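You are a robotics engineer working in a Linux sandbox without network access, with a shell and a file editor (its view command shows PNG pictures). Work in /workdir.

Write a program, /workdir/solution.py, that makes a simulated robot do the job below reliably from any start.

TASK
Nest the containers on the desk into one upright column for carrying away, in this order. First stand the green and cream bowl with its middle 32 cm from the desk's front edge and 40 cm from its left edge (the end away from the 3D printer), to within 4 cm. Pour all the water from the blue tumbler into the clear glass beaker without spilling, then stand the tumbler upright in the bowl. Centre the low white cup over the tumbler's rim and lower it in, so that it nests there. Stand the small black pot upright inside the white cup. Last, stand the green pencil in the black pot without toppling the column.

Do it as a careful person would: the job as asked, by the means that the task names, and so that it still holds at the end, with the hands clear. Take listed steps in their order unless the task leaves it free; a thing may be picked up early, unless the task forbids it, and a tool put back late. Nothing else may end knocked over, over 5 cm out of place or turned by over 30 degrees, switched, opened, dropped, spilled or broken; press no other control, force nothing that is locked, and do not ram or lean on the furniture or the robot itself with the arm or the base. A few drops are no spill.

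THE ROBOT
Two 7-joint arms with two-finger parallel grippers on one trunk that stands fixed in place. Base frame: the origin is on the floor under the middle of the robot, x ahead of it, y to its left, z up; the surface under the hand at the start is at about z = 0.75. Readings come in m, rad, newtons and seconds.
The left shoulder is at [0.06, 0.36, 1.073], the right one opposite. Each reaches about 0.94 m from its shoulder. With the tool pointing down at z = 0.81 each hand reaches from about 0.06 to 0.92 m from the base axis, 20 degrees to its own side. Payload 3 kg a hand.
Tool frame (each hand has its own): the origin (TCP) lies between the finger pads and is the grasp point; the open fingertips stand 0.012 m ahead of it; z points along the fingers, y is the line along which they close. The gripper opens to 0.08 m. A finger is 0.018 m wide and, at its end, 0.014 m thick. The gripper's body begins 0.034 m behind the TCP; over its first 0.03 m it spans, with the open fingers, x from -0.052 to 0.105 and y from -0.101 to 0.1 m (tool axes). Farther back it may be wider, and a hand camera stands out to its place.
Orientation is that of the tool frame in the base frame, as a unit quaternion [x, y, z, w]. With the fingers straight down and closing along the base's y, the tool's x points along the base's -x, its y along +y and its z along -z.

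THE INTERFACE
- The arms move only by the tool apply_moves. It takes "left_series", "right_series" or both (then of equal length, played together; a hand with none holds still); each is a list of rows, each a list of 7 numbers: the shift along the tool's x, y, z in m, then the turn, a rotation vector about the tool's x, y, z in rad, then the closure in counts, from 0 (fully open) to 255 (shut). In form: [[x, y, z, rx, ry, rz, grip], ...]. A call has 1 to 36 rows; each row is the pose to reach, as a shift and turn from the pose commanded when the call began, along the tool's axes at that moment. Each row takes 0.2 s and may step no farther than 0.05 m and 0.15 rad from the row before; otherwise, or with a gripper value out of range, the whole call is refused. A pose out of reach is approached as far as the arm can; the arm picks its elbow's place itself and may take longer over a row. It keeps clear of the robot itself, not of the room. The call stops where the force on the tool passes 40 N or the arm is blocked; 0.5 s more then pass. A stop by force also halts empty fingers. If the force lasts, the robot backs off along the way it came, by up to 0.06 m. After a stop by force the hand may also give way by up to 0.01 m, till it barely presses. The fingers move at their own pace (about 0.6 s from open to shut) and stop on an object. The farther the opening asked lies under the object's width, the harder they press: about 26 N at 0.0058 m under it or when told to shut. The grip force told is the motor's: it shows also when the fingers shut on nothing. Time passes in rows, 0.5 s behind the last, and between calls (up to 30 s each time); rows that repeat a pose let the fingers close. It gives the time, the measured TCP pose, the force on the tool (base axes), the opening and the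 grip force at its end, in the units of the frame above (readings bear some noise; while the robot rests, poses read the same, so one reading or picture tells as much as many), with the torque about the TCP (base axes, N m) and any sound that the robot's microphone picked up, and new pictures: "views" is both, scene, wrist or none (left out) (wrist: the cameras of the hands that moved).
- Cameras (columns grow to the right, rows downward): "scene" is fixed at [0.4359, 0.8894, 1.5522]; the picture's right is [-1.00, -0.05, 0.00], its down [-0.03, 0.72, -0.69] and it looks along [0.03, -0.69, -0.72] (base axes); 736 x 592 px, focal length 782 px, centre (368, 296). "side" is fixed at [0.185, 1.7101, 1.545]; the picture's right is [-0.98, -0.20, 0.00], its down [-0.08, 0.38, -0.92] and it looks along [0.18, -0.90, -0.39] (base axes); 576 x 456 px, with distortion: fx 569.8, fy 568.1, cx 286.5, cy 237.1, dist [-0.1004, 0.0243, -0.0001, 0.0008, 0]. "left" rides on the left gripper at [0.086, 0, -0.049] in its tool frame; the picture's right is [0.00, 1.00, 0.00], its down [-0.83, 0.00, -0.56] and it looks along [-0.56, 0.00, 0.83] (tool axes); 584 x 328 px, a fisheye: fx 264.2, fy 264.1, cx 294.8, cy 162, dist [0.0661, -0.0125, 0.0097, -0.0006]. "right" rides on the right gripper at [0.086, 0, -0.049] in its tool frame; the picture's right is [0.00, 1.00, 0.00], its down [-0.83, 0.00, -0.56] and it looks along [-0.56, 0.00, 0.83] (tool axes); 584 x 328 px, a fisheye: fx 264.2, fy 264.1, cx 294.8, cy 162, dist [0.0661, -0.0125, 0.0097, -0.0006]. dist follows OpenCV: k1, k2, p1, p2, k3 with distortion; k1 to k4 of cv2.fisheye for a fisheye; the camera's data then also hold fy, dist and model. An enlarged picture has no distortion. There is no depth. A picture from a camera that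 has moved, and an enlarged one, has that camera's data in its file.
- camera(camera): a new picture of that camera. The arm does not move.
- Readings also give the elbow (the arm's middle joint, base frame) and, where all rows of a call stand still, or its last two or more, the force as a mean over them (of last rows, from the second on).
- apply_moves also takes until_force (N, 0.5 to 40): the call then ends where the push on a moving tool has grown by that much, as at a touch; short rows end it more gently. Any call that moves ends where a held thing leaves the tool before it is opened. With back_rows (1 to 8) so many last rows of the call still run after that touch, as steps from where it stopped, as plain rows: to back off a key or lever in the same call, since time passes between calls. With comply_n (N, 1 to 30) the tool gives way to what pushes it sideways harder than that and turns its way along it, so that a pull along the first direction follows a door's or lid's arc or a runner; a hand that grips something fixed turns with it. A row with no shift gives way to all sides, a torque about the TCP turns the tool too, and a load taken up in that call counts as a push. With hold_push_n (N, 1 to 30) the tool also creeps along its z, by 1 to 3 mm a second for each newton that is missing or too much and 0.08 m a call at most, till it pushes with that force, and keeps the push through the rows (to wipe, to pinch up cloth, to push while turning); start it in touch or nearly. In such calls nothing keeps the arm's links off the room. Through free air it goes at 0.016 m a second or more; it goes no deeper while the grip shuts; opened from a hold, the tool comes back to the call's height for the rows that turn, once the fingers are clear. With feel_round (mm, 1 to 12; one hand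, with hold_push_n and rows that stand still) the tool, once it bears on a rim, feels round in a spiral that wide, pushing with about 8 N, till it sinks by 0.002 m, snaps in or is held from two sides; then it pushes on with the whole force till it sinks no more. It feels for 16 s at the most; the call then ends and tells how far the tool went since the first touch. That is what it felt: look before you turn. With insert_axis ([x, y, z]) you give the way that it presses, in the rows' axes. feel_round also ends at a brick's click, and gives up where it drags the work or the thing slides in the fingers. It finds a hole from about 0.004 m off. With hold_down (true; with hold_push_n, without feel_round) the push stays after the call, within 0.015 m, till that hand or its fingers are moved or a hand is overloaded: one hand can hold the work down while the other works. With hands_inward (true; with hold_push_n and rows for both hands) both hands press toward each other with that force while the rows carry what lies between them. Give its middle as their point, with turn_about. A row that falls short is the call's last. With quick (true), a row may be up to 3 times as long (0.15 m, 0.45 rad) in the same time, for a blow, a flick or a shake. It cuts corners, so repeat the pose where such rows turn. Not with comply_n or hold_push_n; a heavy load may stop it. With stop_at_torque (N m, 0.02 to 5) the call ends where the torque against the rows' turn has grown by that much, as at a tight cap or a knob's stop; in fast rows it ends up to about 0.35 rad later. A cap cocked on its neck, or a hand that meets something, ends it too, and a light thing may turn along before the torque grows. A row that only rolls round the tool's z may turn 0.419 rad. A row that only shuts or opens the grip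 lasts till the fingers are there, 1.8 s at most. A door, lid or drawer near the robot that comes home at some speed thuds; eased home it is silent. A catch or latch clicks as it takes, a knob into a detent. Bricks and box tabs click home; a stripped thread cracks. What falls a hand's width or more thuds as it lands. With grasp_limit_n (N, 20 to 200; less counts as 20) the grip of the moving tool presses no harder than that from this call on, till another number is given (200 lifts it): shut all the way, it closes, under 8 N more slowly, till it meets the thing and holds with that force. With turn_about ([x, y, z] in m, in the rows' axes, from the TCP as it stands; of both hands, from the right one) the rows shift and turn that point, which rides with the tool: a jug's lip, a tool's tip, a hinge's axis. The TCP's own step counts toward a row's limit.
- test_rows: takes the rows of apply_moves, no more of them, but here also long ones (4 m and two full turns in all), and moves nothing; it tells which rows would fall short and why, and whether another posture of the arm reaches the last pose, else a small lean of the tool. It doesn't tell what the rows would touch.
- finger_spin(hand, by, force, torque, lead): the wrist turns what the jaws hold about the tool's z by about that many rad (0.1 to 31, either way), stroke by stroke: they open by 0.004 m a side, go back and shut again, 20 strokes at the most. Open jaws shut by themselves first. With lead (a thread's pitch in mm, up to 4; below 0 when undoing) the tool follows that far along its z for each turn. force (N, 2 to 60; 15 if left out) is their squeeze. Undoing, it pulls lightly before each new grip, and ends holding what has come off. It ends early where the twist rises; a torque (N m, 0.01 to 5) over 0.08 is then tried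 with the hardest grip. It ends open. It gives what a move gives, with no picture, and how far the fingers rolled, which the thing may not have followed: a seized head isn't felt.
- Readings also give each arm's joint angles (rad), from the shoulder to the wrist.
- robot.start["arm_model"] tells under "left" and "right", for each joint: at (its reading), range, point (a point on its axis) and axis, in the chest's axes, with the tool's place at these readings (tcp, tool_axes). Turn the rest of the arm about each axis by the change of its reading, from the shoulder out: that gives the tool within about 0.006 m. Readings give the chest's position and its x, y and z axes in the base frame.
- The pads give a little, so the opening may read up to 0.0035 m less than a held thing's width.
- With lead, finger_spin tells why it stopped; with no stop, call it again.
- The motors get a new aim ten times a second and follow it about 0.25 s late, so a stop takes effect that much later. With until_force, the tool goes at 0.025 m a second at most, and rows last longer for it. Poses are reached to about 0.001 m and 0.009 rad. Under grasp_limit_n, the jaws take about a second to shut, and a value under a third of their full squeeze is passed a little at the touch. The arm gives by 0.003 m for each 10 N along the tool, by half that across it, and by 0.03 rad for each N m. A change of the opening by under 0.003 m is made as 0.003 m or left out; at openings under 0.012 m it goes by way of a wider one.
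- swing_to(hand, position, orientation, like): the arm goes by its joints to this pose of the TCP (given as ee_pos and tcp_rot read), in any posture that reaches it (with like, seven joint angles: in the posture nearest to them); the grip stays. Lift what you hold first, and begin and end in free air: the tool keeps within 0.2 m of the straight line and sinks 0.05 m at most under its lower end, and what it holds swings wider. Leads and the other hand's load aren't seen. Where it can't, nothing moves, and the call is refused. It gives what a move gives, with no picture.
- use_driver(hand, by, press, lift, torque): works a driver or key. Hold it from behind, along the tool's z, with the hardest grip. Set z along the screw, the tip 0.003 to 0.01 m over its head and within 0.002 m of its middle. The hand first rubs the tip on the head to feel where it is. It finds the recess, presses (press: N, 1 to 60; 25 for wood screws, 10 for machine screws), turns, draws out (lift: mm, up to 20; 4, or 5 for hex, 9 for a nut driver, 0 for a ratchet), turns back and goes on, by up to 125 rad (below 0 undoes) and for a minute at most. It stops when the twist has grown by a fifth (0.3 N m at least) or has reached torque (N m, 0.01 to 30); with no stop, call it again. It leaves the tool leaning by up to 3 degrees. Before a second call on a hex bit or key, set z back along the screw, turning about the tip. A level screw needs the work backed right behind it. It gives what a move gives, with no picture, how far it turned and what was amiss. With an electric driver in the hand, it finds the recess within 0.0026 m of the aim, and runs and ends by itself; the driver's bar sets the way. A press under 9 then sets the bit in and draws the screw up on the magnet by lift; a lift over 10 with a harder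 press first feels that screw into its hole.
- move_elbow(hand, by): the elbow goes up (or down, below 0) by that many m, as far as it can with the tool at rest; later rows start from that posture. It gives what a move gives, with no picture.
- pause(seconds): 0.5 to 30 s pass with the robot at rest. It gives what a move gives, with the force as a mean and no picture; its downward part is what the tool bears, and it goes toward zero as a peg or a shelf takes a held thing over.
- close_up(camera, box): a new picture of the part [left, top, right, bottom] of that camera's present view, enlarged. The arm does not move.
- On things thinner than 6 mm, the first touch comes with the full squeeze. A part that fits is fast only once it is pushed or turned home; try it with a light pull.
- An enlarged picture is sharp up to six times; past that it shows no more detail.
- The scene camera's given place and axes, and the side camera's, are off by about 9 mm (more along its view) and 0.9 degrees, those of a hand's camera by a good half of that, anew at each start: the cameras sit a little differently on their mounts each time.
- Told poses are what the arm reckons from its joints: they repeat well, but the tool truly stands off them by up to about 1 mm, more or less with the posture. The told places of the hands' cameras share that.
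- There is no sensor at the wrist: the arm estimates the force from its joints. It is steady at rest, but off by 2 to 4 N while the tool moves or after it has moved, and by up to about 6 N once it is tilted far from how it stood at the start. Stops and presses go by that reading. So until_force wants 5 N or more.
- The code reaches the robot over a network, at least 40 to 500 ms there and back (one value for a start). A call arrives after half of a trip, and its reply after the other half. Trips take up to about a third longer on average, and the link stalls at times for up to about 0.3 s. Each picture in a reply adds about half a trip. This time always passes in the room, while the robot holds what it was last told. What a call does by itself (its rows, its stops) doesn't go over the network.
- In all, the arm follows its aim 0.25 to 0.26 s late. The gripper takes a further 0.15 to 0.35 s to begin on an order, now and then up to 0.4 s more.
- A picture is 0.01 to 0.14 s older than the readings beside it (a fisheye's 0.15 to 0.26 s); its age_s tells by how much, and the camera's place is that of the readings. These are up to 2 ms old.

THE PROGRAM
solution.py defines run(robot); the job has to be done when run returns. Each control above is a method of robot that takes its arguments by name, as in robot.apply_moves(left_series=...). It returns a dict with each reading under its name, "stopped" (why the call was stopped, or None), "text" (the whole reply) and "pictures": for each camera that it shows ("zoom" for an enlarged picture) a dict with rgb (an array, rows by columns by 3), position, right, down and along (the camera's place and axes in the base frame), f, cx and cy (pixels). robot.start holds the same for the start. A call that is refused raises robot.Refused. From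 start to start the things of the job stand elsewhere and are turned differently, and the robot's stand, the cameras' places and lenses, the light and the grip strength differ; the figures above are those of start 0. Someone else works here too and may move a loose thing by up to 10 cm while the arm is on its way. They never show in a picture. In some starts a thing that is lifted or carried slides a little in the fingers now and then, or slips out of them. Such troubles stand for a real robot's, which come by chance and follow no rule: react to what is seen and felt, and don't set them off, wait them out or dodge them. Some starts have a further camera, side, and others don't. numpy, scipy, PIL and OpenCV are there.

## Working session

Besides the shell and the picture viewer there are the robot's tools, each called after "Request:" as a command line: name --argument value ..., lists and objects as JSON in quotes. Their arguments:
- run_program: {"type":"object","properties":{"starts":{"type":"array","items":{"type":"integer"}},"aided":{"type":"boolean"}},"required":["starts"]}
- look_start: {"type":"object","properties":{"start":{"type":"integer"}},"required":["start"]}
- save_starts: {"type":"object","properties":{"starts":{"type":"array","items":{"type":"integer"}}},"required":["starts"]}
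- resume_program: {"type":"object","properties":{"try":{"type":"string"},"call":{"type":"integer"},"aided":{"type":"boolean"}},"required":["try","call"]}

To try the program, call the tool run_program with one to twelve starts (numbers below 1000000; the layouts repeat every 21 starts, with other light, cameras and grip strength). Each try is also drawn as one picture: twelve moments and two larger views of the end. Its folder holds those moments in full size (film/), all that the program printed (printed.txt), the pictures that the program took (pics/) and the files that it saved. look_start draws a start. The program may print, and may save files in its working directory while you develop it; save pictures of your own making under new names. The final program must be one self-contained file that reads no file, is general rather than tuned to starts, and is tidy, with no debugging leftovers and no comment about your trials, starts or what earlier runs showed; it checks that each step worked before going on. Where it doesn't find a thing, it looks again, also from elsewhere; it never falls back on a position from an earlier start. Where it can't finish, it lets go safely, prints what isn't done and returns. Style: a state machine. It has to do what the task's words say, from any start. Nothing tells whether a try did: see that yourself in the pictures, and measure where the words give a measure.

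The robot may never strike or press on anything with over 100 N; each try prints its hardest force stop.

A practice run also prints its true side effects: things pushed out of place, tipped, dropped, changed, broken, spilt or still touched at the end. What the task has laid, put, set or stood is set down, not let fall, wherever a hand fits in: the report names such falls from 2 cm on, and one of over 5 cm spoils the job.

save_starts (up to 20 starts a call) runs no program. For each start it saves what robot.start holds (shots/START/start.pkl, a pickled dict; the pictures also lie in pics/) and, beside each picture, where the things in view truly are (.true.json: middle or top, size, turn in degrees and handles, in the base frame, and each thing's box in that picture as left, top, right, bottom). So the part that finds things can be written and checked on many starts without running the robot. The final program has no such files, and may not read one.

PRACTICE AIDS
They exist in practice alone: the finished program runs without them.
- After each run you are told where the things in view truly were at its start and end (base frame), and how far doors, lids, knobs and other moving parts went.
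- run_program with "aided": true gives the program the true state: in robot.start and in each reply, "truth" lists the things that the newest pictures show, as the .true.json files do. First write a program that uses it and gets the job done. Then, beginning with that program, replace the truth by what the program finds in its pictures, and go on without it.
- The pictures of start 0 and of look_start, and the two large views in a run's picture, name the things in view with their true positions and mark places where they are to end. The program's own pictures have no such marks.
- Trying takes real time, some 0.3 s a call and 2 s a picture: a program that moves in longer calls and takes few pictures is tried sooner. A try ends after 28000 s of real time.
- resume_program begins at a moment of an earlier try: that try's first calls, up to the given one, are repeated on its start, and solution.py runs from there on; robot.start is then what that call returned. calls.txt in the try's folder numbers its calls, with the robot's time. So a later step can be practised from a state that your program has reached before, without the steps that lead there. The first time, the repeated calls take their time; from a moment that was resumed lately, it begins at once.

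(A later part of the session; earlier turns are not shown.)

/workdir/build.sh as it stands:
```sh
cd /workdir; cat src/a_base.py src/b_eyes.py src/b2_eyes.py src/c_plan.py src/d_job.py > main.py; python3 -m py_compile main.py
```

```bash
cd /workdir && ls -la src src_024 main.py solution.py && sh build.sh && wc -l main.py && awk 'length>120' main.py | wc -l && cat src/c_plan.py
```

```text
-rw-r--r-- 1 agent agent 86752 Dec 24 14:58 main.py
-rw-r--r-- 1 agent agent 83671 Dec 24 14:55 solution.py

src:
total 104
drwxr-xr-x  2 agent agent  4096 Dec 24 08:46 .
drwxr-xr-x 14 agent agent  4096 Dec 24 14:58 ..
-rw-r--r--  1 agent agent 22228 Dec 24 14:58 a_base.py
-rw-r--r--  1 agent agent 18300 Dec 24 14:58 b2_eyes.py
-rw-r--r--  1 agent agent 11677 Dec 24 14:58 b_eyes.py
-rw-r--r--  1 agent agent 13648 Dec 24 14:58 c_plan.py
-rw-r--r--  1 agent agent 20899 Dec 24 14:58 d_job.py

src_024:
total 100
drwxr-xr-x  2 agent agent  4096 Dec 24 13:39 .
drwxr-xr-x 14 agent agent  4096 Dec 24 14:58 ..
-rw-r--r--  1 agent agent 22068 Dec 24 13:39 a_base.py
-rw-r--r--  1 agent agent 16451 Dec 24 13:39 b2_eyes.py
-rw-r--r--  1 agent agent 11642 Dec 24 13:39 b_eyes.py
-rw-r--r--  1 agent agent 13539 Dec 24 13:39 c_plan.py
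-rw-r--r--  1 agent agent 19971 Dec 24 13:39 d_job.py
1790 main.py
0


# --------------------------------------------------------------------------------------------
# Planning

YAWS = np.radians(np.arange(-255, 256, 15.0))
CARRY_HEIGHT = 0.02
HOVER = 0.10
LONGEST_LEG = 0.12
POUR_TILTS = np.radians(np.linspace(0, 104, 19))
DRY_POSES = 7
SWERVES = np.radians([0, -30, 30, -45, 45])
PALM_CLEARANCE = 0.0297
AHEAD_OF_PADS = 0.005
MOST_OFF_AXIS = np.radians(78)
TURN_COST = 0.25
LAYING_COST = 8.0


def poses_at(positions, yaw, pitch, roll=0.0):
    return np.column_stack([positions, *np.broadcast_arrays(yaw, pitch, roll)])


def tip_depth(pitch):
    """How far the lowest corner of the fingers lies under the tool's origin."""
    return FINGER_TIP * np.cos(pitch) + FINGER_HALF_WIDTH * np.abs(np.sin(pitch))


def grips(thing):
    """The tool poses from which a thing can be taken, and the opening to come with."""
    shape = thing.shape
    opening = min(2 * shape.rim_radius + 0.026, FULL_OPENING)
    if shape is PENCIL:
        poses = np.concatenate([righting_grips(lying, [0.035, 0.05]) for lying in (thing, thing.reversed())])
        return poses[poses[:, 4] < 0] if thing.stands else poses, opening  # a standing one is not to be seen end-on
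    if not thing.vertical:
        return np.concatenate([righting_grips(thing, [0.3 * shape.height]), lengthwise_grips(thing)]), FULL_OPENING
    if shape is BOWL:
        yaw, side = pose_grid(YAWS, [-1, 1])
        wall = thing.top + (shape.rim_radius - 0.004) * heading(yaw + side * np.pi / 2) - 0.015 * UP
        return poses_at(wall, yaw, 0.0, side * np.radians(12)), 0.04
    if shape is TUMBLER and thing.upright:
        yaw, pitch = pose_grid(YAWS, np.radians([-30, -42, -55]))
        ahead = np.interp(-pitch, np.radians([30, 42, 55]), [0.003, 0.004, 0.006])
        depth = (PALM_CLEARANCE + ahead + shape.rim_radius * np.sin(pitch)) / np.cos(pitch)
        poses = poses_at(thing.top - np.outer(depth, UP), yaw, pitch)
        return shifted(poses, -ahead[:, None] * frame(poses)[..., 2]), opening
    yaw, pitch = pose_grid(YAWS, np.radians(np.arange(-40, 41, 10) if thing.upright else [-40, -30, 30, 40]))
    upper_end, depth = thing.top if thing.upright else thing.foot, 0.0135 - tip_depth(pitch)
    pads = upper_end - np.outer(depth, UP) - 0.004 * np.sin(pitch)[:, None] * heading(yaw)
    return poses_at(pads, yaw, pitch), opening


def bearing_of(thing):
    return np.arctan2(thing.axis[1], thing.axis[0])


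def righting_grips(thing, depths):
    """Grips across a lying thing that lean toward its top, so that the hand can stand it up.
    They hold it the given depths from the top, or less if the palm would touch its rim."""
    half_turns, lean, depth = pose_grid(np.arange(-2, 3), np.radians([15, 25, 35, 45]), depths)
    off_axis = np.abs(np.arccos(thing.axis[2]) - lean)
    to_palm = PALM_CLEARANCE + AHEAD_OF_PADS - thing.shape.rim_radius * np.sin(off_axis)
    depth = np.minimum(depth, to_palm / np.abs(np.cos(off_axis)))
    pads = thing.top - np.outer(depth, thing.axis) + AHEAD_OF_PADS * leaning(lean, bearing_of(thing) + 0 * lean)
    pads[:, 2] = np.maximum(pads[:, 2], DESK_Z + 0.0007 + tip_depth(lean))
    poses = poses_at(pads, bearing_of(thing) + np.pi * half_turns, np.where(half_turns % 2, lean, -lean))
    return poses[(np.abs(poses[:, 3]) <= YAWS[-1]) & (off_axis < MOST_OFF_AXIS)]


def lengthwise_grips(thing):
    """Grips on the two ends of a lying thing, for taking it out of a tight place."""
    half_turns, pitch = pose_grid(np.arange(-2, 2) + 0.5, np.radians([-30, -15, 0, 15, 30]))
    yaw = bearing_of(thing) + np.pi * half_turns
    poses = poses_at(thing.middle + (thing.shape.foot_radius - 0.002) * leaning(-pitch, yaw), yaw, pitch)
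    return poses[(np.abs(yaw) <= YAWS[-1]) & (thing.shape is not TUMBLER) & (abs(thing.axis[2]) < 0.2)]


def as_held(thing, pose):
    """The thing in tool axes.  Of a pencil, the end toward the hand counts as the top."""
    held = thing.in_tool(pose)
    return held.reversed() if thing.shape is PENCIL and held.axis[2] > 0 else held


def can_stand(held):
    """Whether the hand is on the side of a held thing's top."""
    return held.axis[2] < -0.15


def standing_poses(held, foot, yaws):
    """The tool poses at which a held thing stands upright on a point, or else lies on it."""
    up = held.axis if can_stand(held) else unit(held.axis[2] * held.axis - [0, 0, 1])
    underside = held.foot if can_stand(held) else held.middle - held.shape.rim_radius * up
    poses = poses_at(np.zeros((len(yaws), 3)), yaws, *tilt_of(up))
    return shifted(poses, foot - frame(poses) @ underside)


def pouring_paths(held, beaker, yaws, swerve):
    """For each yaw, the poses that tip the held tumbler with its lip over the beaker.
    The water leaves on the camera's side, `swerve` off the middle between the fingers."""
    stages = np.radians([0, 30, 45, 60, 90])
    short_of_middle = np.interp(POUR_TILTS, stages, [0.054, 0.021, 0.014, 0.012, 0.012])
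    over_rim = np.interp(POUR_TILTS, stages, [CARRY_HEIGHT + 0.003, 0.040, 0.034, 0.027, 0.021])
    over_rim += 0.008 * np.sin(swerve) ** 2 * np.sin(POUR_TILTS)
    toward = heading(np.pi + swerve)
    upright = frame([0, 0, 0, 0, *tilt_of(held.axis)])
    lip = held.top + TUMBLER.rim_radius * toward @ upright
    path = np.array([pose_from(over * UP - short * toward - axes @ lip, axes, 0.0) for short, over, axes
                     in zip(short_of_middle, over_rim, turn(np.cross(UP, toward), POUR_TILTS) @ upright)])
    positions = beaker.top + path[:, :3] @ np.swapaxes(turn(UP, yaws), 1, 2)
    return np.concatenate([positions, path[:, 3:] + np.multiply.outer(yaws, [1, 0, 0])[:, None]], 2)


def legs(way, level):
    """A way cut into short legs for as long as it keeps to the level, and one more for the rest."""
    low = np.argmin(np.append(way[:, 2] < level + 0.008, False))
    length = np.linalg.norm(np.diff(way[:low, :3], axis=0), axis=1).sum()
    return [leg for leg in (*np.array_split(way[:low], int(length / LONGEST_LEG) + 1), way[low:]) if len(leg)]


def strain(gap, slack):
    """The cost of passing obstacles by `gap` metres and joint limits by `slack` radians."""
    cost = 0.02 / np.clip(gap, 1e-3, 0.05) + 0.3 / np.clip(slack, 1e-3, 0.8)
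    return np.where((gap > 0.003) & (slack > 0.06), cost, np.inf)


class Planner:
    """Chooses grips, placings and ways that keep the arm in reach and clear of the room."""

    def __init__(self, room):
        self.room = room

    def path_costs(self, arm, paths, gap):
        """The cost of each path, given the gap that the hand has along it."""
        costs = np.full(len(paths), np.inf)
        clear = gap > 0.003
        if clear.any():
            postures, slack = arm.trace_afresh(paths[clear])
            link_gap = self.room.gap(arm.links(postures)).min(1)
            costs[clear] = strain(np.minimum(gap[clear], 0.4 * link_gap), slack.min(1))
        return costs

    def grip_costs(self, arm, thing):
        poses, opening = grips(thing)
        paths = raised(poses[:, None], np.array([0, 0.03, 0.06, HOVER]))
        gap = self.room.gap(carried(paths, np.concatenate([HAND, fingers(opening)])), [thing.shape])
        gap = np.minimum(gap, height_over_desk(carried(paths, HAND))).min(1)
        return poses, self.path_costs(arm, paths, gap) + (poses[:, 4] ** 2 * 1.5 if thing.upright else 0)

    def standing_costs(self, arm, held, foot):
        """For each yaw, the cost of lowering the held thing onto `foot` and leaving it."""
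        paths = raised(standing_poses(held, foot, YAWS)[:, None], np.array([0, 0.04, 0.085]))
        skip = [held.shape]
        tips = fingers(min(2 * held.shape.rim_radius + 0.02, FULL_OPENING))
        gap = np.minimum(self.room.gap(carried(paths, HAND), skip),
                         self.room.gap(carried(paths, tips), skip + self.room.stacked))
        gap = np.minimum(gap, height_over_desk(carried(paths, HAND))).min(1)
        return self.path_costs(arm, paths, gap) + (0 if can_stand(held) else LAYING_COST)

    def pours(self, arm, held):
        """All paths for pouring, swerve by swerve and yaw by yaw, and their costs."""
        paths = np.concatenate([pouring_paths(held, self.room.things[BEAKER], YAWS, swerve) for swerve in SWERVES])
        hand = carried(paths[:, ::2], np.concatenate([HAND, fingers(2 * TUMBLER.rim_radius)]))
        tumbler = carried(paths[:, ::2], held.spheres())
        gap = np.minimum(self.room.gap(hand, [TUMBLER]), self.room.gap(tumbler, [TUMBLER, BEAKER])).min(1)
        over_desk = self.room.within_desk(tumbler[:, 0, 0, :3], TUMBLER.foot_radius)
        costs = self.path_costs(arm, paths[:, ::2], gap) + np.where(over_desk, 0, 1.5)
        return paths, costs + np.repeat(SWERVES ** 2, len(YAWS))

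    def pouring_costs(self, arm, held):
        """For each yaw, the cost of the best way to pour."""
        return self.pours(arm, held)[1].reshape(len(SWERVES), -1).min(0)

    def best_grip(self, arms, thing, stages):
        """The arm and pose for taking a thing, such that all later stages can be done too.
        A stage is a function of the arm and the held thing that gives a cost for each yaw."""
        best, choice = np.inf, None
        turning = TURN_COST * np.abs(YAWS[:, None] - YAWS)
        for arm in arms:
            poses, costs = self.grip_costs(arm, thing)
            outlook = {}
            for index in np.argsort(costs):
                pose = poses[index]
                cost = costs[index] + 0.4 * TURN_COST * abs(pose[3] - arm.pose[3])
                if cost + 0.75 * len(stages) >= best:
                    continue
                held = as_held(thing, pose)
                key = (*np.round(held.foot, 2), *np.round(held.axis, 1))
                if key not in outlook:
                    outlook[key] = np.zeros(len(YAWS))
                    for stage in reversed(stages):
                        outlook[key] = stage(arm, held) + (outlook[key] + turning).min(1)
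                cost += (outlook[key] + TURN_COST * np.abs(YAWS - pose[3])).min()
                if cost < best:
                    best, choice = cost, (arm, pose)
        if choice is None:
            raise Setback(f"no arm has a clear grip on the {thing.shape.name}")
        return choice

    @staticmethod
    def ranked(arm, goals, costs, purpose):
        """The indices of the goals that can be used, the easiest first."""
        total = costs + TURN_COST * np.abs(goals[:, 3] - arm.pose[3])
        order = np.argsort(total)[:np.isfinite(total).sum()]
        if not len(order):
            raise Setback(f"the {arm.side} arm has no clear way to {purpose}")
        return order

    @staticmethod
    def tracks(start, goal):
        """Level tracks from start to goal: the straight one and others that bow to the side."""
        part = np.linspace(0, 1, 41)
        line = np.linspace(start, goal, len(part))
        along = unit((goal - start) * [1, 1, 0, 0, 0, 0] + [1e-6, 0, 0, 0, 0, 0])[:3]
        bows = [np.zeros_like(part)]
        for peak in (0.15, 0.5, 0.85):
            bump = np.interp(part, [0, max(peak - 0.15, 0.12), min(peak + 0.15, 0.88), 1], [0, 1, 1, 0])
            bows += [width * side * bump for width in (0.03, 0.06, 0.10, 0.16) for side in (-1, 1)]
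        return shifted(line, np.multiply.outer(bows, np.cross(UP, along)))

    def way(self, arm, goal):
        """Waypoints to a goal, or None.  A held thing stays low and goes round what it can."""
        start, held = arm.pose, arm.held
        spheres = np.concatenate([HAND, fingers(max(arm.width, FULL_OPENING * (1 - arm.closure / SHUT)))]
                                 + ([held.spheres()] if held else []))
        skip = [held.shape] if held else []
        paths = self.tracks(start, goal)
        steps = np.diff(paths, axis=1)
        strides = np.linalg.norm(steps[..., :2], axis=2) + 0.08 * np.linalg.norm(steps[..., 3:], axis=2)
        gone = np.pad(np.cumsum(strides, 1), ((0, 0), (1, 0)))
        left = gone[:, -1:] - gone
        widest = 0.02 if held else 0.04
        first, last = np.clip(self.room.gap(carried(np.array([start, goal]), spheres), skip) - 0.001, 0.002, widest)
        margin = np.minimum(np.minimum(first + 0.2 * gone, last + 0.2 * left), widest)

        body = carried(paths, spheres)
        lowest = paths[..., 2] - height_over_desk(body) + CARRY_HEIGHT if held else paths[..., 2]
        need = np.maximum(lowest, paths[..., 2] + self.room.lift_needed(body, margin, skip))
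        need[:, 0], need[:, -1] = np.maximum(need[:, 0], start[2]), np.maximum(need[:, -1], goal[2])
        need = ndimage.maximum_filter1d(need, 3, axis=1)
        paths[..., 2] = (need[:, None, :] - 1.5 * np.abs(gone[:, :, None] - gone[:, None, :])).max(2)

        climb = paths[..., 2] - lowest
        costs = gone[:, -1] + np.abs(np.diff(paths[..., 2])).sum(1)
        if held:
            off_desk = ~self.room.within_desk(paths[..., :3] + frame(paths) @ held.middle, 0.02)
            costs += ((20 * climb + 10 * off_desk)[:, 1:] * strides).sum(1)
        paths = np.concatenate([np.linspace(np.broadcast_to(start, paths[:, 0].shape), paths[:, 0], 3, axis=1)[:, 1:],
                                paths[:, 1:], np.broadcast_to(goal, paths[:, :1].shape)], 1)
        postures, slack = arm.trace(paths, arm.read("joint angles"))
        gap, link_gap = self.room.gap(carried(paths, spheres), skip), self.room.gap(arm.links(postures))
        usable = ((gap[:, 2:-1] > 0.001).all(1) & (slack[:, 2:] > 0.02).all(1)
                  & (link_gap.min(1) > np.minimum(link_gap[:, 0] - 0.003, 0.01)))
        return paths[np.argmin(np.where(usable, costs, np.inf))] if usable.any() else None
```

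```bash
cd /workdir && cat src/a_base.py
```

```text
"""Nest the containers on the desk into one column: bowl, tumbler, cup, pot, pencil.

Both hand cameras survey the desk and are calibrated on what they see.  A state machine then
works through the job.  Each step looks at its thing again from close by, plans a clear way,
checks the grip and checks the result.

A tool pose is [x, y, z, yaw, pitch, roll] in the base frame.  With all angles zero the fingers
point down and the camera is on the robot's side.  Yaw is about the vertical and is not wrapped,
so that it tells how far the wrist is wound.  Pitch tips the fingers away from the camera's side.
"""
from collections import Counter
from contextlib import suppress
from copy import copy
from dataclasses import dataclass, replace
from enum import Enum, auto

import cv2
import numpy as np
from scipy import ndimage
from scipy.spatial.transform import Rotation

UP = np.array([0.0, 0.0, 1.0])
DESK_Z = 0.75
BOWL_SPOT = (0.32, -0.40)
BOWL_LEEWAY = 0.032


class Setback(Exception):
    """A step did not work out; the state machine recovers and tries again."""


# --------------------------------------------------------------------------------------------
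# Geometry

def unit(v):
    v = np.asarray(v, float)
    return v / np.maximum(np.linalg.norm(v, axis=-1, keepdims=True), 1e-12)


def dot(a, b):
    return np.sum(a * b, axis=-1)


def heading(angle):
    return np.stack([np.cos(angle), np.sin(angle), np.zeros_like(angle, float)], -1)


def leaning(tilt, bearing):
    """Directions that lean from the vertical by `tilt`, toward the heading `bearing`."""
    return np.sin(tilt)[:, None] * heading(bearing) + np.outer(np.cos(tilt), UP)


def turn(axis, angle):
    """Rotation matrices about one unit axis, for any array of angles."""
    k = np.cross(np.eye(3), axis)
    angle = np.asarray(angle, float)[..., None, None]
    return np.eye(3) + np.sin(angle) * k + (1 - np.cos(angle)) * (k @ k)


def frame(pose):
    """The tool's axes (columns) at one or many poses."""
    pose = np.asarray(pose, float)
    x, y, z = np.eye(3)
    return turn(z, pose[..., 3]) @ turn(y, np.pi - pose[..., 4]) @ turn(x, pose[..., 5])


def tilt_of(up):
    """The pitch and roll at which the direction `up`, given in tool axes, is vertical."""
    return np.arcsin(np.clip(-up[0], -1, 1)), np.arctan2(-up[1], -up[2])


def pose_from(position, axes, near_yaw):
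    pitch, roll = tilt_of(axes[2])
    rest = axes @ frame([0, 0, 0, 0, pitch, roll]).T
    yaw = np.arctan2(rest[1, 0], rest[0, 0])
    return np.array([*position, near_yaw + (yaw - near_yaw + np.pi) % (2 * np.pi) - np.pi, pitch, roll])


def shifted(pose, shift):
    """The pose(s) moved by a shift in base axes."""
    shift = np.asarray(shift, float)
    return pose + np.concatenate([shift, np.zeros_like(shift)], -1)


def raised(pose, height):
    return shifted(pose, np.multiply.outer(height, UP))


def carried(pose, spheres):
    """Spheres [x, y, z, radius] given in tool axes, as they lie at the pose(s)."""
    centres = pose[..., None, :3] + spheres[:, :3] @ np.swapaxes(frame(pose), -1, -2)
    return np.concatenate([centres, np.broadcast_to(spheres[:, 3:], centres.shape[:-1] + (1,))], -1)


def pose_grid(*columns):
    """Every combination of the given values, one array for each column."""
    return [grid.ravel() for grid in np.meshgrid(*columns, indexing="ij")]


def as_spheres(points):
    """Each point as a set of one sphere of no size."""
    return np.concatenate([points, np.zeros_like(points[..., :1])], -1)[..., None, :]


def side_axes(axis):
    """Two unit vectors square to the axis and to each other."""
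    first = unit(np.cross(axis, [0.48, 0.6, 0.64]))
    return first, np.cross(axis, first)


# --------------------------------------------------------------------------------------------
# The things and the room

# A tone weighs the logarithms of red, green and blue so that it drops by 1 or more at a thing's edge.
WHITE = (3.5, 0, 0)
BLUE = (-8, 4, 4)
NOT_BLUE = (8, -4, -4)
GREEN = (-3, 6, -3)
GREEN_OVER_RED = (-4, 4, 0)
GREEN_OVER_BLUE = (0, 4, -4)
LIT_GREEN = (-1.5, 3.5, 0)
PALE_BLUE = (0, 0, 3.3)
BLACK = (-2.2, -2.2, -2.2)
GLASS = (2.7, 2.7, 2.7)
LIGHTER_OR_DARKER = (2.2, 2.2, 2.2)


@dataclass(frozen=True)
class Shape:
    """A thing as a blunt cone, which shows its tone between the heights `seen` and within the
    radius `mouth` of its opening.
    The next thing of the column rests in it at the height `floor`."""
    name: str
    height: float
    foot_radius: float
    rim_radius: float
    tone: tuple
    seen: tuple
    floor: float = 0.0
    mouth: float = 0.0

    def radius_at(self, height):
        return self.foot_radius + (self.rim_radius - self.foot_radius) * height / self.height


BOWL = Shape("bowl", 0.065, 0.056, 0.0777, WHITE, (0.061, 0.065), floor=0.004)
TUMBLER = Shape("tumbler", 0.095, 0.032, 0.0362, BLUE, (0, 0.0945), floor=0.049)
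BEAKER = Shape("beaker", 0.095, 0.034, 0.035, GLASS, (0, 0.095), mouth=0.033)
CUP = Shape("cup", 0.045, 0.028, 0.033, WHITE, (0, 0.0442), floor=0.004)
POT = Shape("pot", 0.058, 0.018, 0.018, BLACK, (0, 0.058), floor=0.004, mouth=0.0148)
PENCIL = Shape("pencil", 0.127, 0.0036, 0.0036, LIT_GREEN, (0.001, 0.126))
BOTTLE = Shape("spray bottle", 0.114, 0.0155, 0.0155, PALE_BLUE, (0, 0.075))
TOWER = Shape("printed tower", 0.247, 0.024, 0.024, BLACK, (0, 0.247))
WATER = Shape("water", 0.001, 0.0295, 0.0295, NOT_BLUE, (0, 0.001))
CONTAINERS = (TUMBLER, CUP, POT)
COLUMN = (BOWL, *CONTAINERS, PENCIL)


@dataclass(frozen=True, eq=False)
class Thing:
    """A shape at a place: `foot` is the middle of its bottom, `axis` points to its top."""
    shape: Shape
    foot: np.ndarray
    axis: np.ndarray

    @property
    def top(self):
        return self.foot + self.shape.height * self.axis

    @property
    def middle(self):
        return (self.foot + self.top) / 2

    @property
    def upright(self):
        return self.axis[..., 2] > 0.97

    @property
    def vertical(self):
        return np.abs(self.axis[..., 2]) > 0.97

    @property
    def stands(self):
        return self.axis[..., 2] > 0.5

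    @property
    def fallen(self):
        return self.shape in CONTAINERS and not self.upright

    @property
    def tone(self):
        """A pot that lies on the desk mirrors the lamps, and may be lighter than the desk."""
        lies = np.all(self.axis[..., 2] < 0.2) and np.all(self.middle[..., 2] < DESK_Z + 0.04)
        return LIGHTER_OR_DARKER if self.shape is POT and lies else self.shape.tone

    def moved(self, shift, rotation=np.eye(3), about=np.zeros(3)):
        return Thing(self.shape, about + rotation @ (self.foot - about) + shift, rotation @ self.axis)

    def reversed(self):
        return Thing(self.shape, self.top, -self.axis)

    def in_tool(self, pose):
        axes = frame(pose)
        return self.moved(-axes.T @ pose[:3], axes.T)

    def in_base(self, pose):
        return self.moved(pose[:3], frame(pose))

    def distance_to(self, other):
        """How far the end that moved most is from where it is on `other`."""
        return np.linalg.norm([self.foot - other.foot, self.top - other.top], axis=-1).max(0)

    def spheres(self, count=None):
        """Points on the thing's surface, as spheres of no size."""
        a, b = side_axes(self.axis)
        angle = np.linspace(0, 2 * np.pi, count or (16 if self.shape is BOWL else 10), endpoint=False)[:, None]
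        ring = np.cos(angle) * a + np.sin(angle) * b
        points = [self.foot[None]]
        for height in np.linspace(0, self.shape.height, 4):
            points.append(self.foot + height * self.axis + self.shape.radius_at(height) * ring)
        return np.pad(np.concatenate(points), ((0, 0), (0, 1)))


# Space to keep out of, as (x range, y range, z range) from the desk's front left corner.
KEEP_OUT = np.array([
    [(0.10, 0.48), (-1.25, -0.767), (0.0, 0.075)],    # printer base and bed
    [(0.26, 0.46), (-1.25, -0.757), (0.0, 0.215)],    # gantry, motor and leads
    [(0.19, 0.30), (-1.25, -0.825), (0.0, 0.24)],     # print head
    [(0.26, 0.36), (-1.25, -0.758), (0.0, 0.70)],     # printer frame
    [(0.17, 0.45), (-1.25, -0.80), (0.42, 0.75)],     # spool
    [(0.51, 0.62), (-0.81, -0.70), (0.0, 0.07)],      # power supply
    [(0.465, 0.62), (-0.245, -0.155), (0.0, 0.02)],   # small parts along the wall
    [(0.503, 0.537), (-0.097, -0.063), (0.0, 0.247)],  # printed tower
    [(0.69, 0.90), (-1.50, 1.00), (0.0, 1.50)],       # wall
    [(0.52, 0.70), (-1.25, 0.00), (0.46, 1.00)],      # bins on the wall
    [(-0.16, 0.70), (0.08, 1.00), (0.0, 0.025)],      # next desk
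    [(0.14, 0.56), (0.16, 0.60), (0.0, 0.205)],       # carton on it
])
DESK_SIZE = np.array([0.60, 0.76])
TOWER_SPOT = (0.52, -0.08)


class Room:
    """Where things are.  Every obstacle is an upright prism with a rounded-rectangle plan."""

    def __init__(self):
        self.corner = None
        self.desk_axes = np.eye(3)
        self.things = {}
        self.stacked = []
        self.last_seen = {}

    def on_desk(self, x, y):
        """The base-frame point that lies x behind the front edge and -y from the left edge."""
        return self.corner + np.multiply.outer(x, self.desk_axes[:, 0]) + np.multiply.outer(y, self.desk_axes[:, 1])

    def within_desk(self, points, margin=0.0):
        local = (points - self.corner) @ self.desk_axes
        return ((local[..., 0] > margin) & (local[..., 0] < DESK_SIZE[0] - margin)
                & (local[..., 1] < -margin) & (local[..., 1] > margin - DESK_SIZE[1]))

    def note(self, thing):
        """Put in a thing's new place.  What stands in the bowl goes with the bowl."""
        for shape in self.stacked[1:] if thing.shape is BOWL else ():
            self.things[shape] = self.things[shape].moved(thing.foot - self.things[BOWL].foot)
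        self.things[thing.shape] = thing
        self.last_seen[thing.shape] = thing.middle

    def over_bowl(self, thing):
        return BOWL in self.things and np.linalg.norm((thing.middle - self.things[BOWL].foot)[:2]) < BOWL.rim_radius

    def bowl_is_placed(self):
        return BOWL in self.things and np.linalg.norm(self.things[BOWL].foot - self.on_desk(*BOWL_SPOT)) < BOWL_LEEWAY

    def seat(self, shape):
        """Where the foot of a thing comes to rest in the column."""
        under = self.things[COLUMN[COLUMN.index(shape) - 1]]
        return under.foot + under.shape.floor * under.axis

    def prisms(self, skip):
        """Rows of [x, y, cos, sin, half length, half width, corner radius, bottom, top]."""
        rows = []
        for (x0, x1), (y0, y1), (z0, z1) in KEEP_OUT:
            centre = self.on_desk((x0 + x1) / 2, (y0 + y1) / 2)
            rows.append([*centre[:2], *self.desk_axes[:2, 0], (x1 - x0) / 2, (y1 - y0) / 2, 0,
                         DESK_Z + z0, DESK_Z + z1])
        for shape, thing in self.things.items():
            if shape not in skip:
                level = np.hypot(*thing.axis[:2])
                along = thing.axis[:2] / level if level > 1e-6 else (1, 0)
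                top = max(thing.foot[2], thing.top[2]) + level * shape.rim_radius
                rows.append([*thing.middle[:2], *along, level * shape.height / 2, 0, shape.rim_radius, DESK_Z, top])
        return np.array(rows)

    def plan_distance(self, spheres, skip):
        prisms = self.prisms(skip)
        x, y, cos, sin, length, width, radius = prisms[:, :7].T
        dx, dy = spheres[..., 0:1] - x, spheres[..., 1:2] - y
        along = np.maximum(np.abs(dx * cos + dy * sin) - length, 0)
        across = np.maximum(np.abs(dy * cos - dx * sin) - width, 0)
        return np.maximum(np.hypot(along, across) - radius, 0), prisms[:, 7], prisms[:, 8]

    def gap(self, spheres, skip=()):
        """The least distance from each set of spheres to any obstacle (not the desk top)."""
        level, bottom, top = self.plan_distance(spheres, skip)
        z = spheres[..., 2:3]
        upright = np.maximum(np.maximum(z - top, bottom - z), 0)
        return (np.hypot(level, upright).min(-1) - spheres[..., 3]).min(-1)

    def lift_needed(self, spheres, margin, skip=()):
        """How far each set of spheres has to rise to pass over everything by the margin."""
        level, bottom, top = self.plan_distance(spheres, skip)
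        reach = (spheres[..., 3] + margin[..., None])[..., None]
        over = top + np.sqrt(np.maximum(reach ** 2 - level ** 2, 0)) - spheres[..., 2:3]
        return np.where((level < reach) & (bottom <= DESK_Z), over, -np.inf).max((-1, -2))


def height_over_desk(spheres):
    return (spheres[..., 2] - spheres[..., 3]).min(-1) - DESK_Z


# --------------------------------------------------------------------------------------------
# The arms

FULL_OPENING = 0.08
EMPTY_GRIP = 0.0012
SHUT = 255
FINGER_TIP = 0.012
FINGER_HALF_WIDTH = 0.009

HAND = np.array(
    [(x, y, -0.044, 0.0105) for x in (-0.011, 0.011) for y in np.linspace(-0.091, 0.091, 11)]
    + [(0, y, z, 0.028) for z in (-0.068, -0.095) for y in np.linspace(-0.078, 0.078, 7)]
    + [(-0.037, 0, z, 0.022) for z in (-0.06, -0.074)]
    + [(0.094, 0, -0.066, 0.021), (0.068, 0, -0.08, 0.012), (0.046, 0, -0.09, 0.012)]
    + [(-0.018, y, -0.132, 0.036) for y in (-0.06, 0.06)]
    + [(0, 0, z, 0.049) for z in (-0.135, -0.16, -0.19, -0.22, -0.25)])


def fingers(opening):
    half = opening / 2
    one = np.array([(-0.003, half + 0.007, 0.005, 0.008), (0.003, half + 0.007, 0.005, 0.008),
                    (0, half + 0.009, -0.008, 0.011), (0, half + 0.017, -0.023, 0.012)])
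    return np.concatenate([one, one * [1, -1, 1, 1]])


class Link:
    """Passes calls to the robot and keeps its newest readings."""

    def __init__(self, robot):
        self.robot = robot
        self.readings = dict(robot.start)

    def call(self, name, **arguments):
        try:
            reply = getattr(self.robot, name)(**arguments)
        except self.robot.Refused as refusal:
            raise Setback(f"the robot refused {name}: {refusal}") from refusal
        self.readings.update(reply)
        return reply


@dataclass(frozen=True)
class Pace:
    """The longest step and turn of one row, and over how many rows the speed builds up."""
    step: float
    angle: float
    ramp: int


FREE = Pace(0.038, 0.125, 2)
CARRY = Pace(0.022, 0.09, 2)
BRIMFUL = Pace(0.016, 0.06, 3)
CREEP = Pace(0.008, 0.04, 1)
POURING = Pace(0.004, 0.028, 2)


class Arm:
    """One arm: its kinematics, its moves, what it holds (a Thing in tool axes) and the view of that as taken.
    It waits at `rest`, beside the robot; the way from there to the desk leads through `gate`."""

    MOST_ROWS = 36
    EASY_POSTURE = np.array([0.3, 0.1, 0.0, 2.0, 0.0, 1.25, 0.3])

    def __init__(self, link, side):
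        self.link, self.side = link, side
        self.outward = 1 if side == "left" else -1
        model = link.readings["arm_model"][side]
        chest = np.array(link.readings["chest position"])
        self.zero = np.array(model["at"])
        self.low, self.high = np.array(model["range"]).T
        self.points = np.array(model["point"]) + chest
        self.axes = unit(model["axis"])
        self.tcp = np.array(model["tcp"]) + chest
        self.tool_axes = np.array(model["tool_axes"]).T
        self.rest = np.array([0.24, 0.62 * self.outward, 1.17, 0.5 * self.outward, 0, 0])
        self.gate = np.array([0.33, 0.12 + 0.24 * self.outward, 1.17, 0, 0, 0])
        self.yaw = 0.0
        self.closure = 0
        self.held = None
        self.as_taken = None

    def read(self, name):
        return np.array(self.link.readings[f"{self.side}_{name}"], float)

    @property
    def pose(self):
        return pose_from(self.read("ee_pos"), Rotation.from_quat(self.read("tcp_rot")).as_matrix(), self.yaw)

    @property
    def width(self):
        return float(self.read("width"))

    @property
    def parked(self):
        return np.linalg.norm(self.pose[:3] - self.rest[:3]) < 0.02

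    def forward(self, joints):
        """The tool's place and axes, and every joint's point and axis, for many postures."""
        rotation, offset = np.broadcast_to(np.eye(3), (len(joints), 3, 3)), 0.0
        points, axes = [], []
        for point, axis, angle in zip(self.points, self.axes, (joints - self.zero).T):
            points.append(rotation @ point + offset)
            axes.append(rotation @ axis)
            rotation = rotation @ turn(axis, angle)
            offset = points[-1] - rotation @ point
        return rotation @ self.tcp + offset, rotation @ self.tool_axes, np.stack(points, 1), np.stack(axes, 1)

    def step_toward(self, joints, position, axes, elbow_pull=0.0):
        """One damped least-squares step that keeps off the joint limits, as the robot's own do."""
        tcp, tool, points, joint_axes = self.forward(joints)
        twist = np.cross(tool, axes, axis=1).sum(2) / 2
        error = np.concatenate([position - tcp, 0.3 * twist], 1)
        jacobian = np.swapaxes(np.concatenate([np.cross(joint_axes, tcp[:, None] - points), 0.3 * joint_axes], 2), 1, 2)
        wish = 0.5 * (np.clip(joints, self.low + 0.25, self.high - 0.25) - joints)
        wish[:, 2] -= elbow_pull * joints[:, 2]
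        rest = error - (jacobian @ wish[..., None])[..., 0]
        square = jacobian @ np.swapaxes(jacobian, 1, 2) + 2e-4 * np.eye(6)
        change = wish + (np.swapaxes(jacobian, 1, 2) @ np.linalg.solve(square, rest[..., None]))[..., 0]
        change /= np.maximum(1, np.abs(change).max(1, keepdims=True) / 0.5)
        return np.clip(joints + change, self.low, self.high), np.linalg.norm(error, axis=1)

    def trace(self, paths, joints, elbow_pull=0.0):
        """Follow many paths from the given joints.  Gives the joints and the room that is left
        at each pose: the least angle to a joint limit or a stretched elbow, 0 if out of reach."""
        joints = np.broadcast_to(joints, (len(paths), 7))
        postures, slack = [], []
        for poses, axes in zip(np.swapaxes(paths, 0, 1), np.swapaxes(frame(paths), 0, 1)):
            for _ in range(3):
                joints, miss = self.step_toward(joints, poses[:, :3], axes, elbow_pull)
            room = np.minimum(np.minimum(joints - self.low, self.high - joints).min(1), joints[:, 3] - 0.6)
            postures.append(joints)
            slack.append(np.where(miss < 0.006, np.maximum(room, 0), 0))
        return np.stack(postures, 1), np.stack(slack, 1)

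    def trace_afresh(self, paths):
        """As `trace`, with each path reached from an easy posture."""
        tcp, tool, _, _ = self.forward(self.EASY_POSTURE[None])
        lead = np.linspace(np.broadcast_to(pose_from(tcp[0], tool[0], 0.0), paths[:, 0].shape), paths[:, 0], 8, axis=1)
        postures, slack = self.trace(np.concatenate([lead[:, 1:], paths], 1), self.EASY_POSTURE, 0.01)
        return postures[:, 7:], slack[:, 7:]

    def links(self, joints):
        """Spheres around the wrist joint, the forearm and the elbow."""
        _, _, points, axes = self.forward(joints.reshape(-1, 7))
        wrist, elbow = points[:, 5], points[:, 3]
        centres = [wrist + offset * axes[:, 5] for offset in (-0.055, 0, 0.055)]
        centres += [wrist + part * (elbow - wrist) for part in (0.25, 0.5, 0.75, 1)]
        radii = np.broadcast_to([[0.058], [0.058], [0.058], [0.085], [0.075], [0.075], [0.09]], (len(wrist), 7, 1))
        return np.concatenate([np.stack(centres, 1), radii], 2).reshape(joints.shape[:-1] + (7, 4))

    def rows(self, poses):
        """The poses as rows for the robot: shifts and turns from where the tool is."""
        here = self.pose
        axes = frame(here)
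        turns = Rotation.from_matrix(axes.T @ frame(poses)).as_rotvec()
        for before, now in zip(turns, turns[1:]):
            other = now - 2 * np.pi * unit(now)
            if np.linalg.norm(other - before) < np.linalg.norm(now - before):
                now[:] = other
        return [[*shift, *rotation, self.closure]
                for shift, rotation in zip(((poses[:, :3] - here[:3]) @ axes).tolist(), turns.tolist())]

    def play(self, poses, **options):
        """One call of apply_moves.  Gives the reason why it stopped early, or None."""
        reply = self.link.call("apply_moves", **{f"{self.side}_series": self.rows(poses)}, **options)
        self.yaw = poses[np.argmin(np.linalg.norm(poses[:, :3] - self.read("ee_pos"), axis=1)), 3] \
            if reply["stopped"] else poses[-1, 3]
        return reply["stopped"]

    def glide(self, waypoints, pace, **options):
        """Go smoothly through the waypoints.  Gives the reason for an early stop, or None."""
        path = np.vstack([self.pose, waypoints])
        steps = np.diff(path, axis=0)
        effort = np.maximum(np.linalg.norm(steps[:, :3], axis=1) / pace.step,
                            np.linalg.norm(steps[:, 3:], axis=1) / pace.angle)
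        along = np.concatenate([[0], np.cumsum(effort + 1e-9)])
        legs = int(np.ceil(along[-1] / (self.MOST_ROWS - pace.ramp - 2)))
        index = np.arange(int(np.ceil(along[-1] / legs)) + pace.ramp)
        speed = np.minimum(np.minimum(index + 1, index[::-1] + 1) / (pace.ramp + 1), 1)
        progress = np.append(np.cumsum(speed) / speed.sum(), 1)
        for leg in range(legs):
            marks = (leg + progress) * along[-1] / legs
            stop = self.play(np.stack([np.interp(marks, along, column) for column in path.T], 1), **options)
            if stop:
                return stop
        return None

    def go(self, waypoints, pace, **options):
        """As `glide`, where any stop or shortfall is a setback."""
        stop = self.glide(waypoints, pace, **options)
        if stop:
            raise Setback(f"the {self.side} arm stopped: {stop}")
        miss = self.pose - np.atleast_2d(waypoints)[-1]
        if np.linalg.norm(miss[:3]) > 0.008 or np.linalg.norm(miss[3:]) > 0.06:
            raise Setback(f"the {self.side} arm fell short of its pose")

    def aim_opening(self, opening):
        """Set the opening that the fingers take during the next move."""
        self.closure = int(round(SHUT * np.clip(1 - opening / FULL_OPENING, 0, 1)))

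    def set_opening(self, opening):
        self.aim_opening(opening)
        self.play(np.tile(self.pose, (3, 1)))
```

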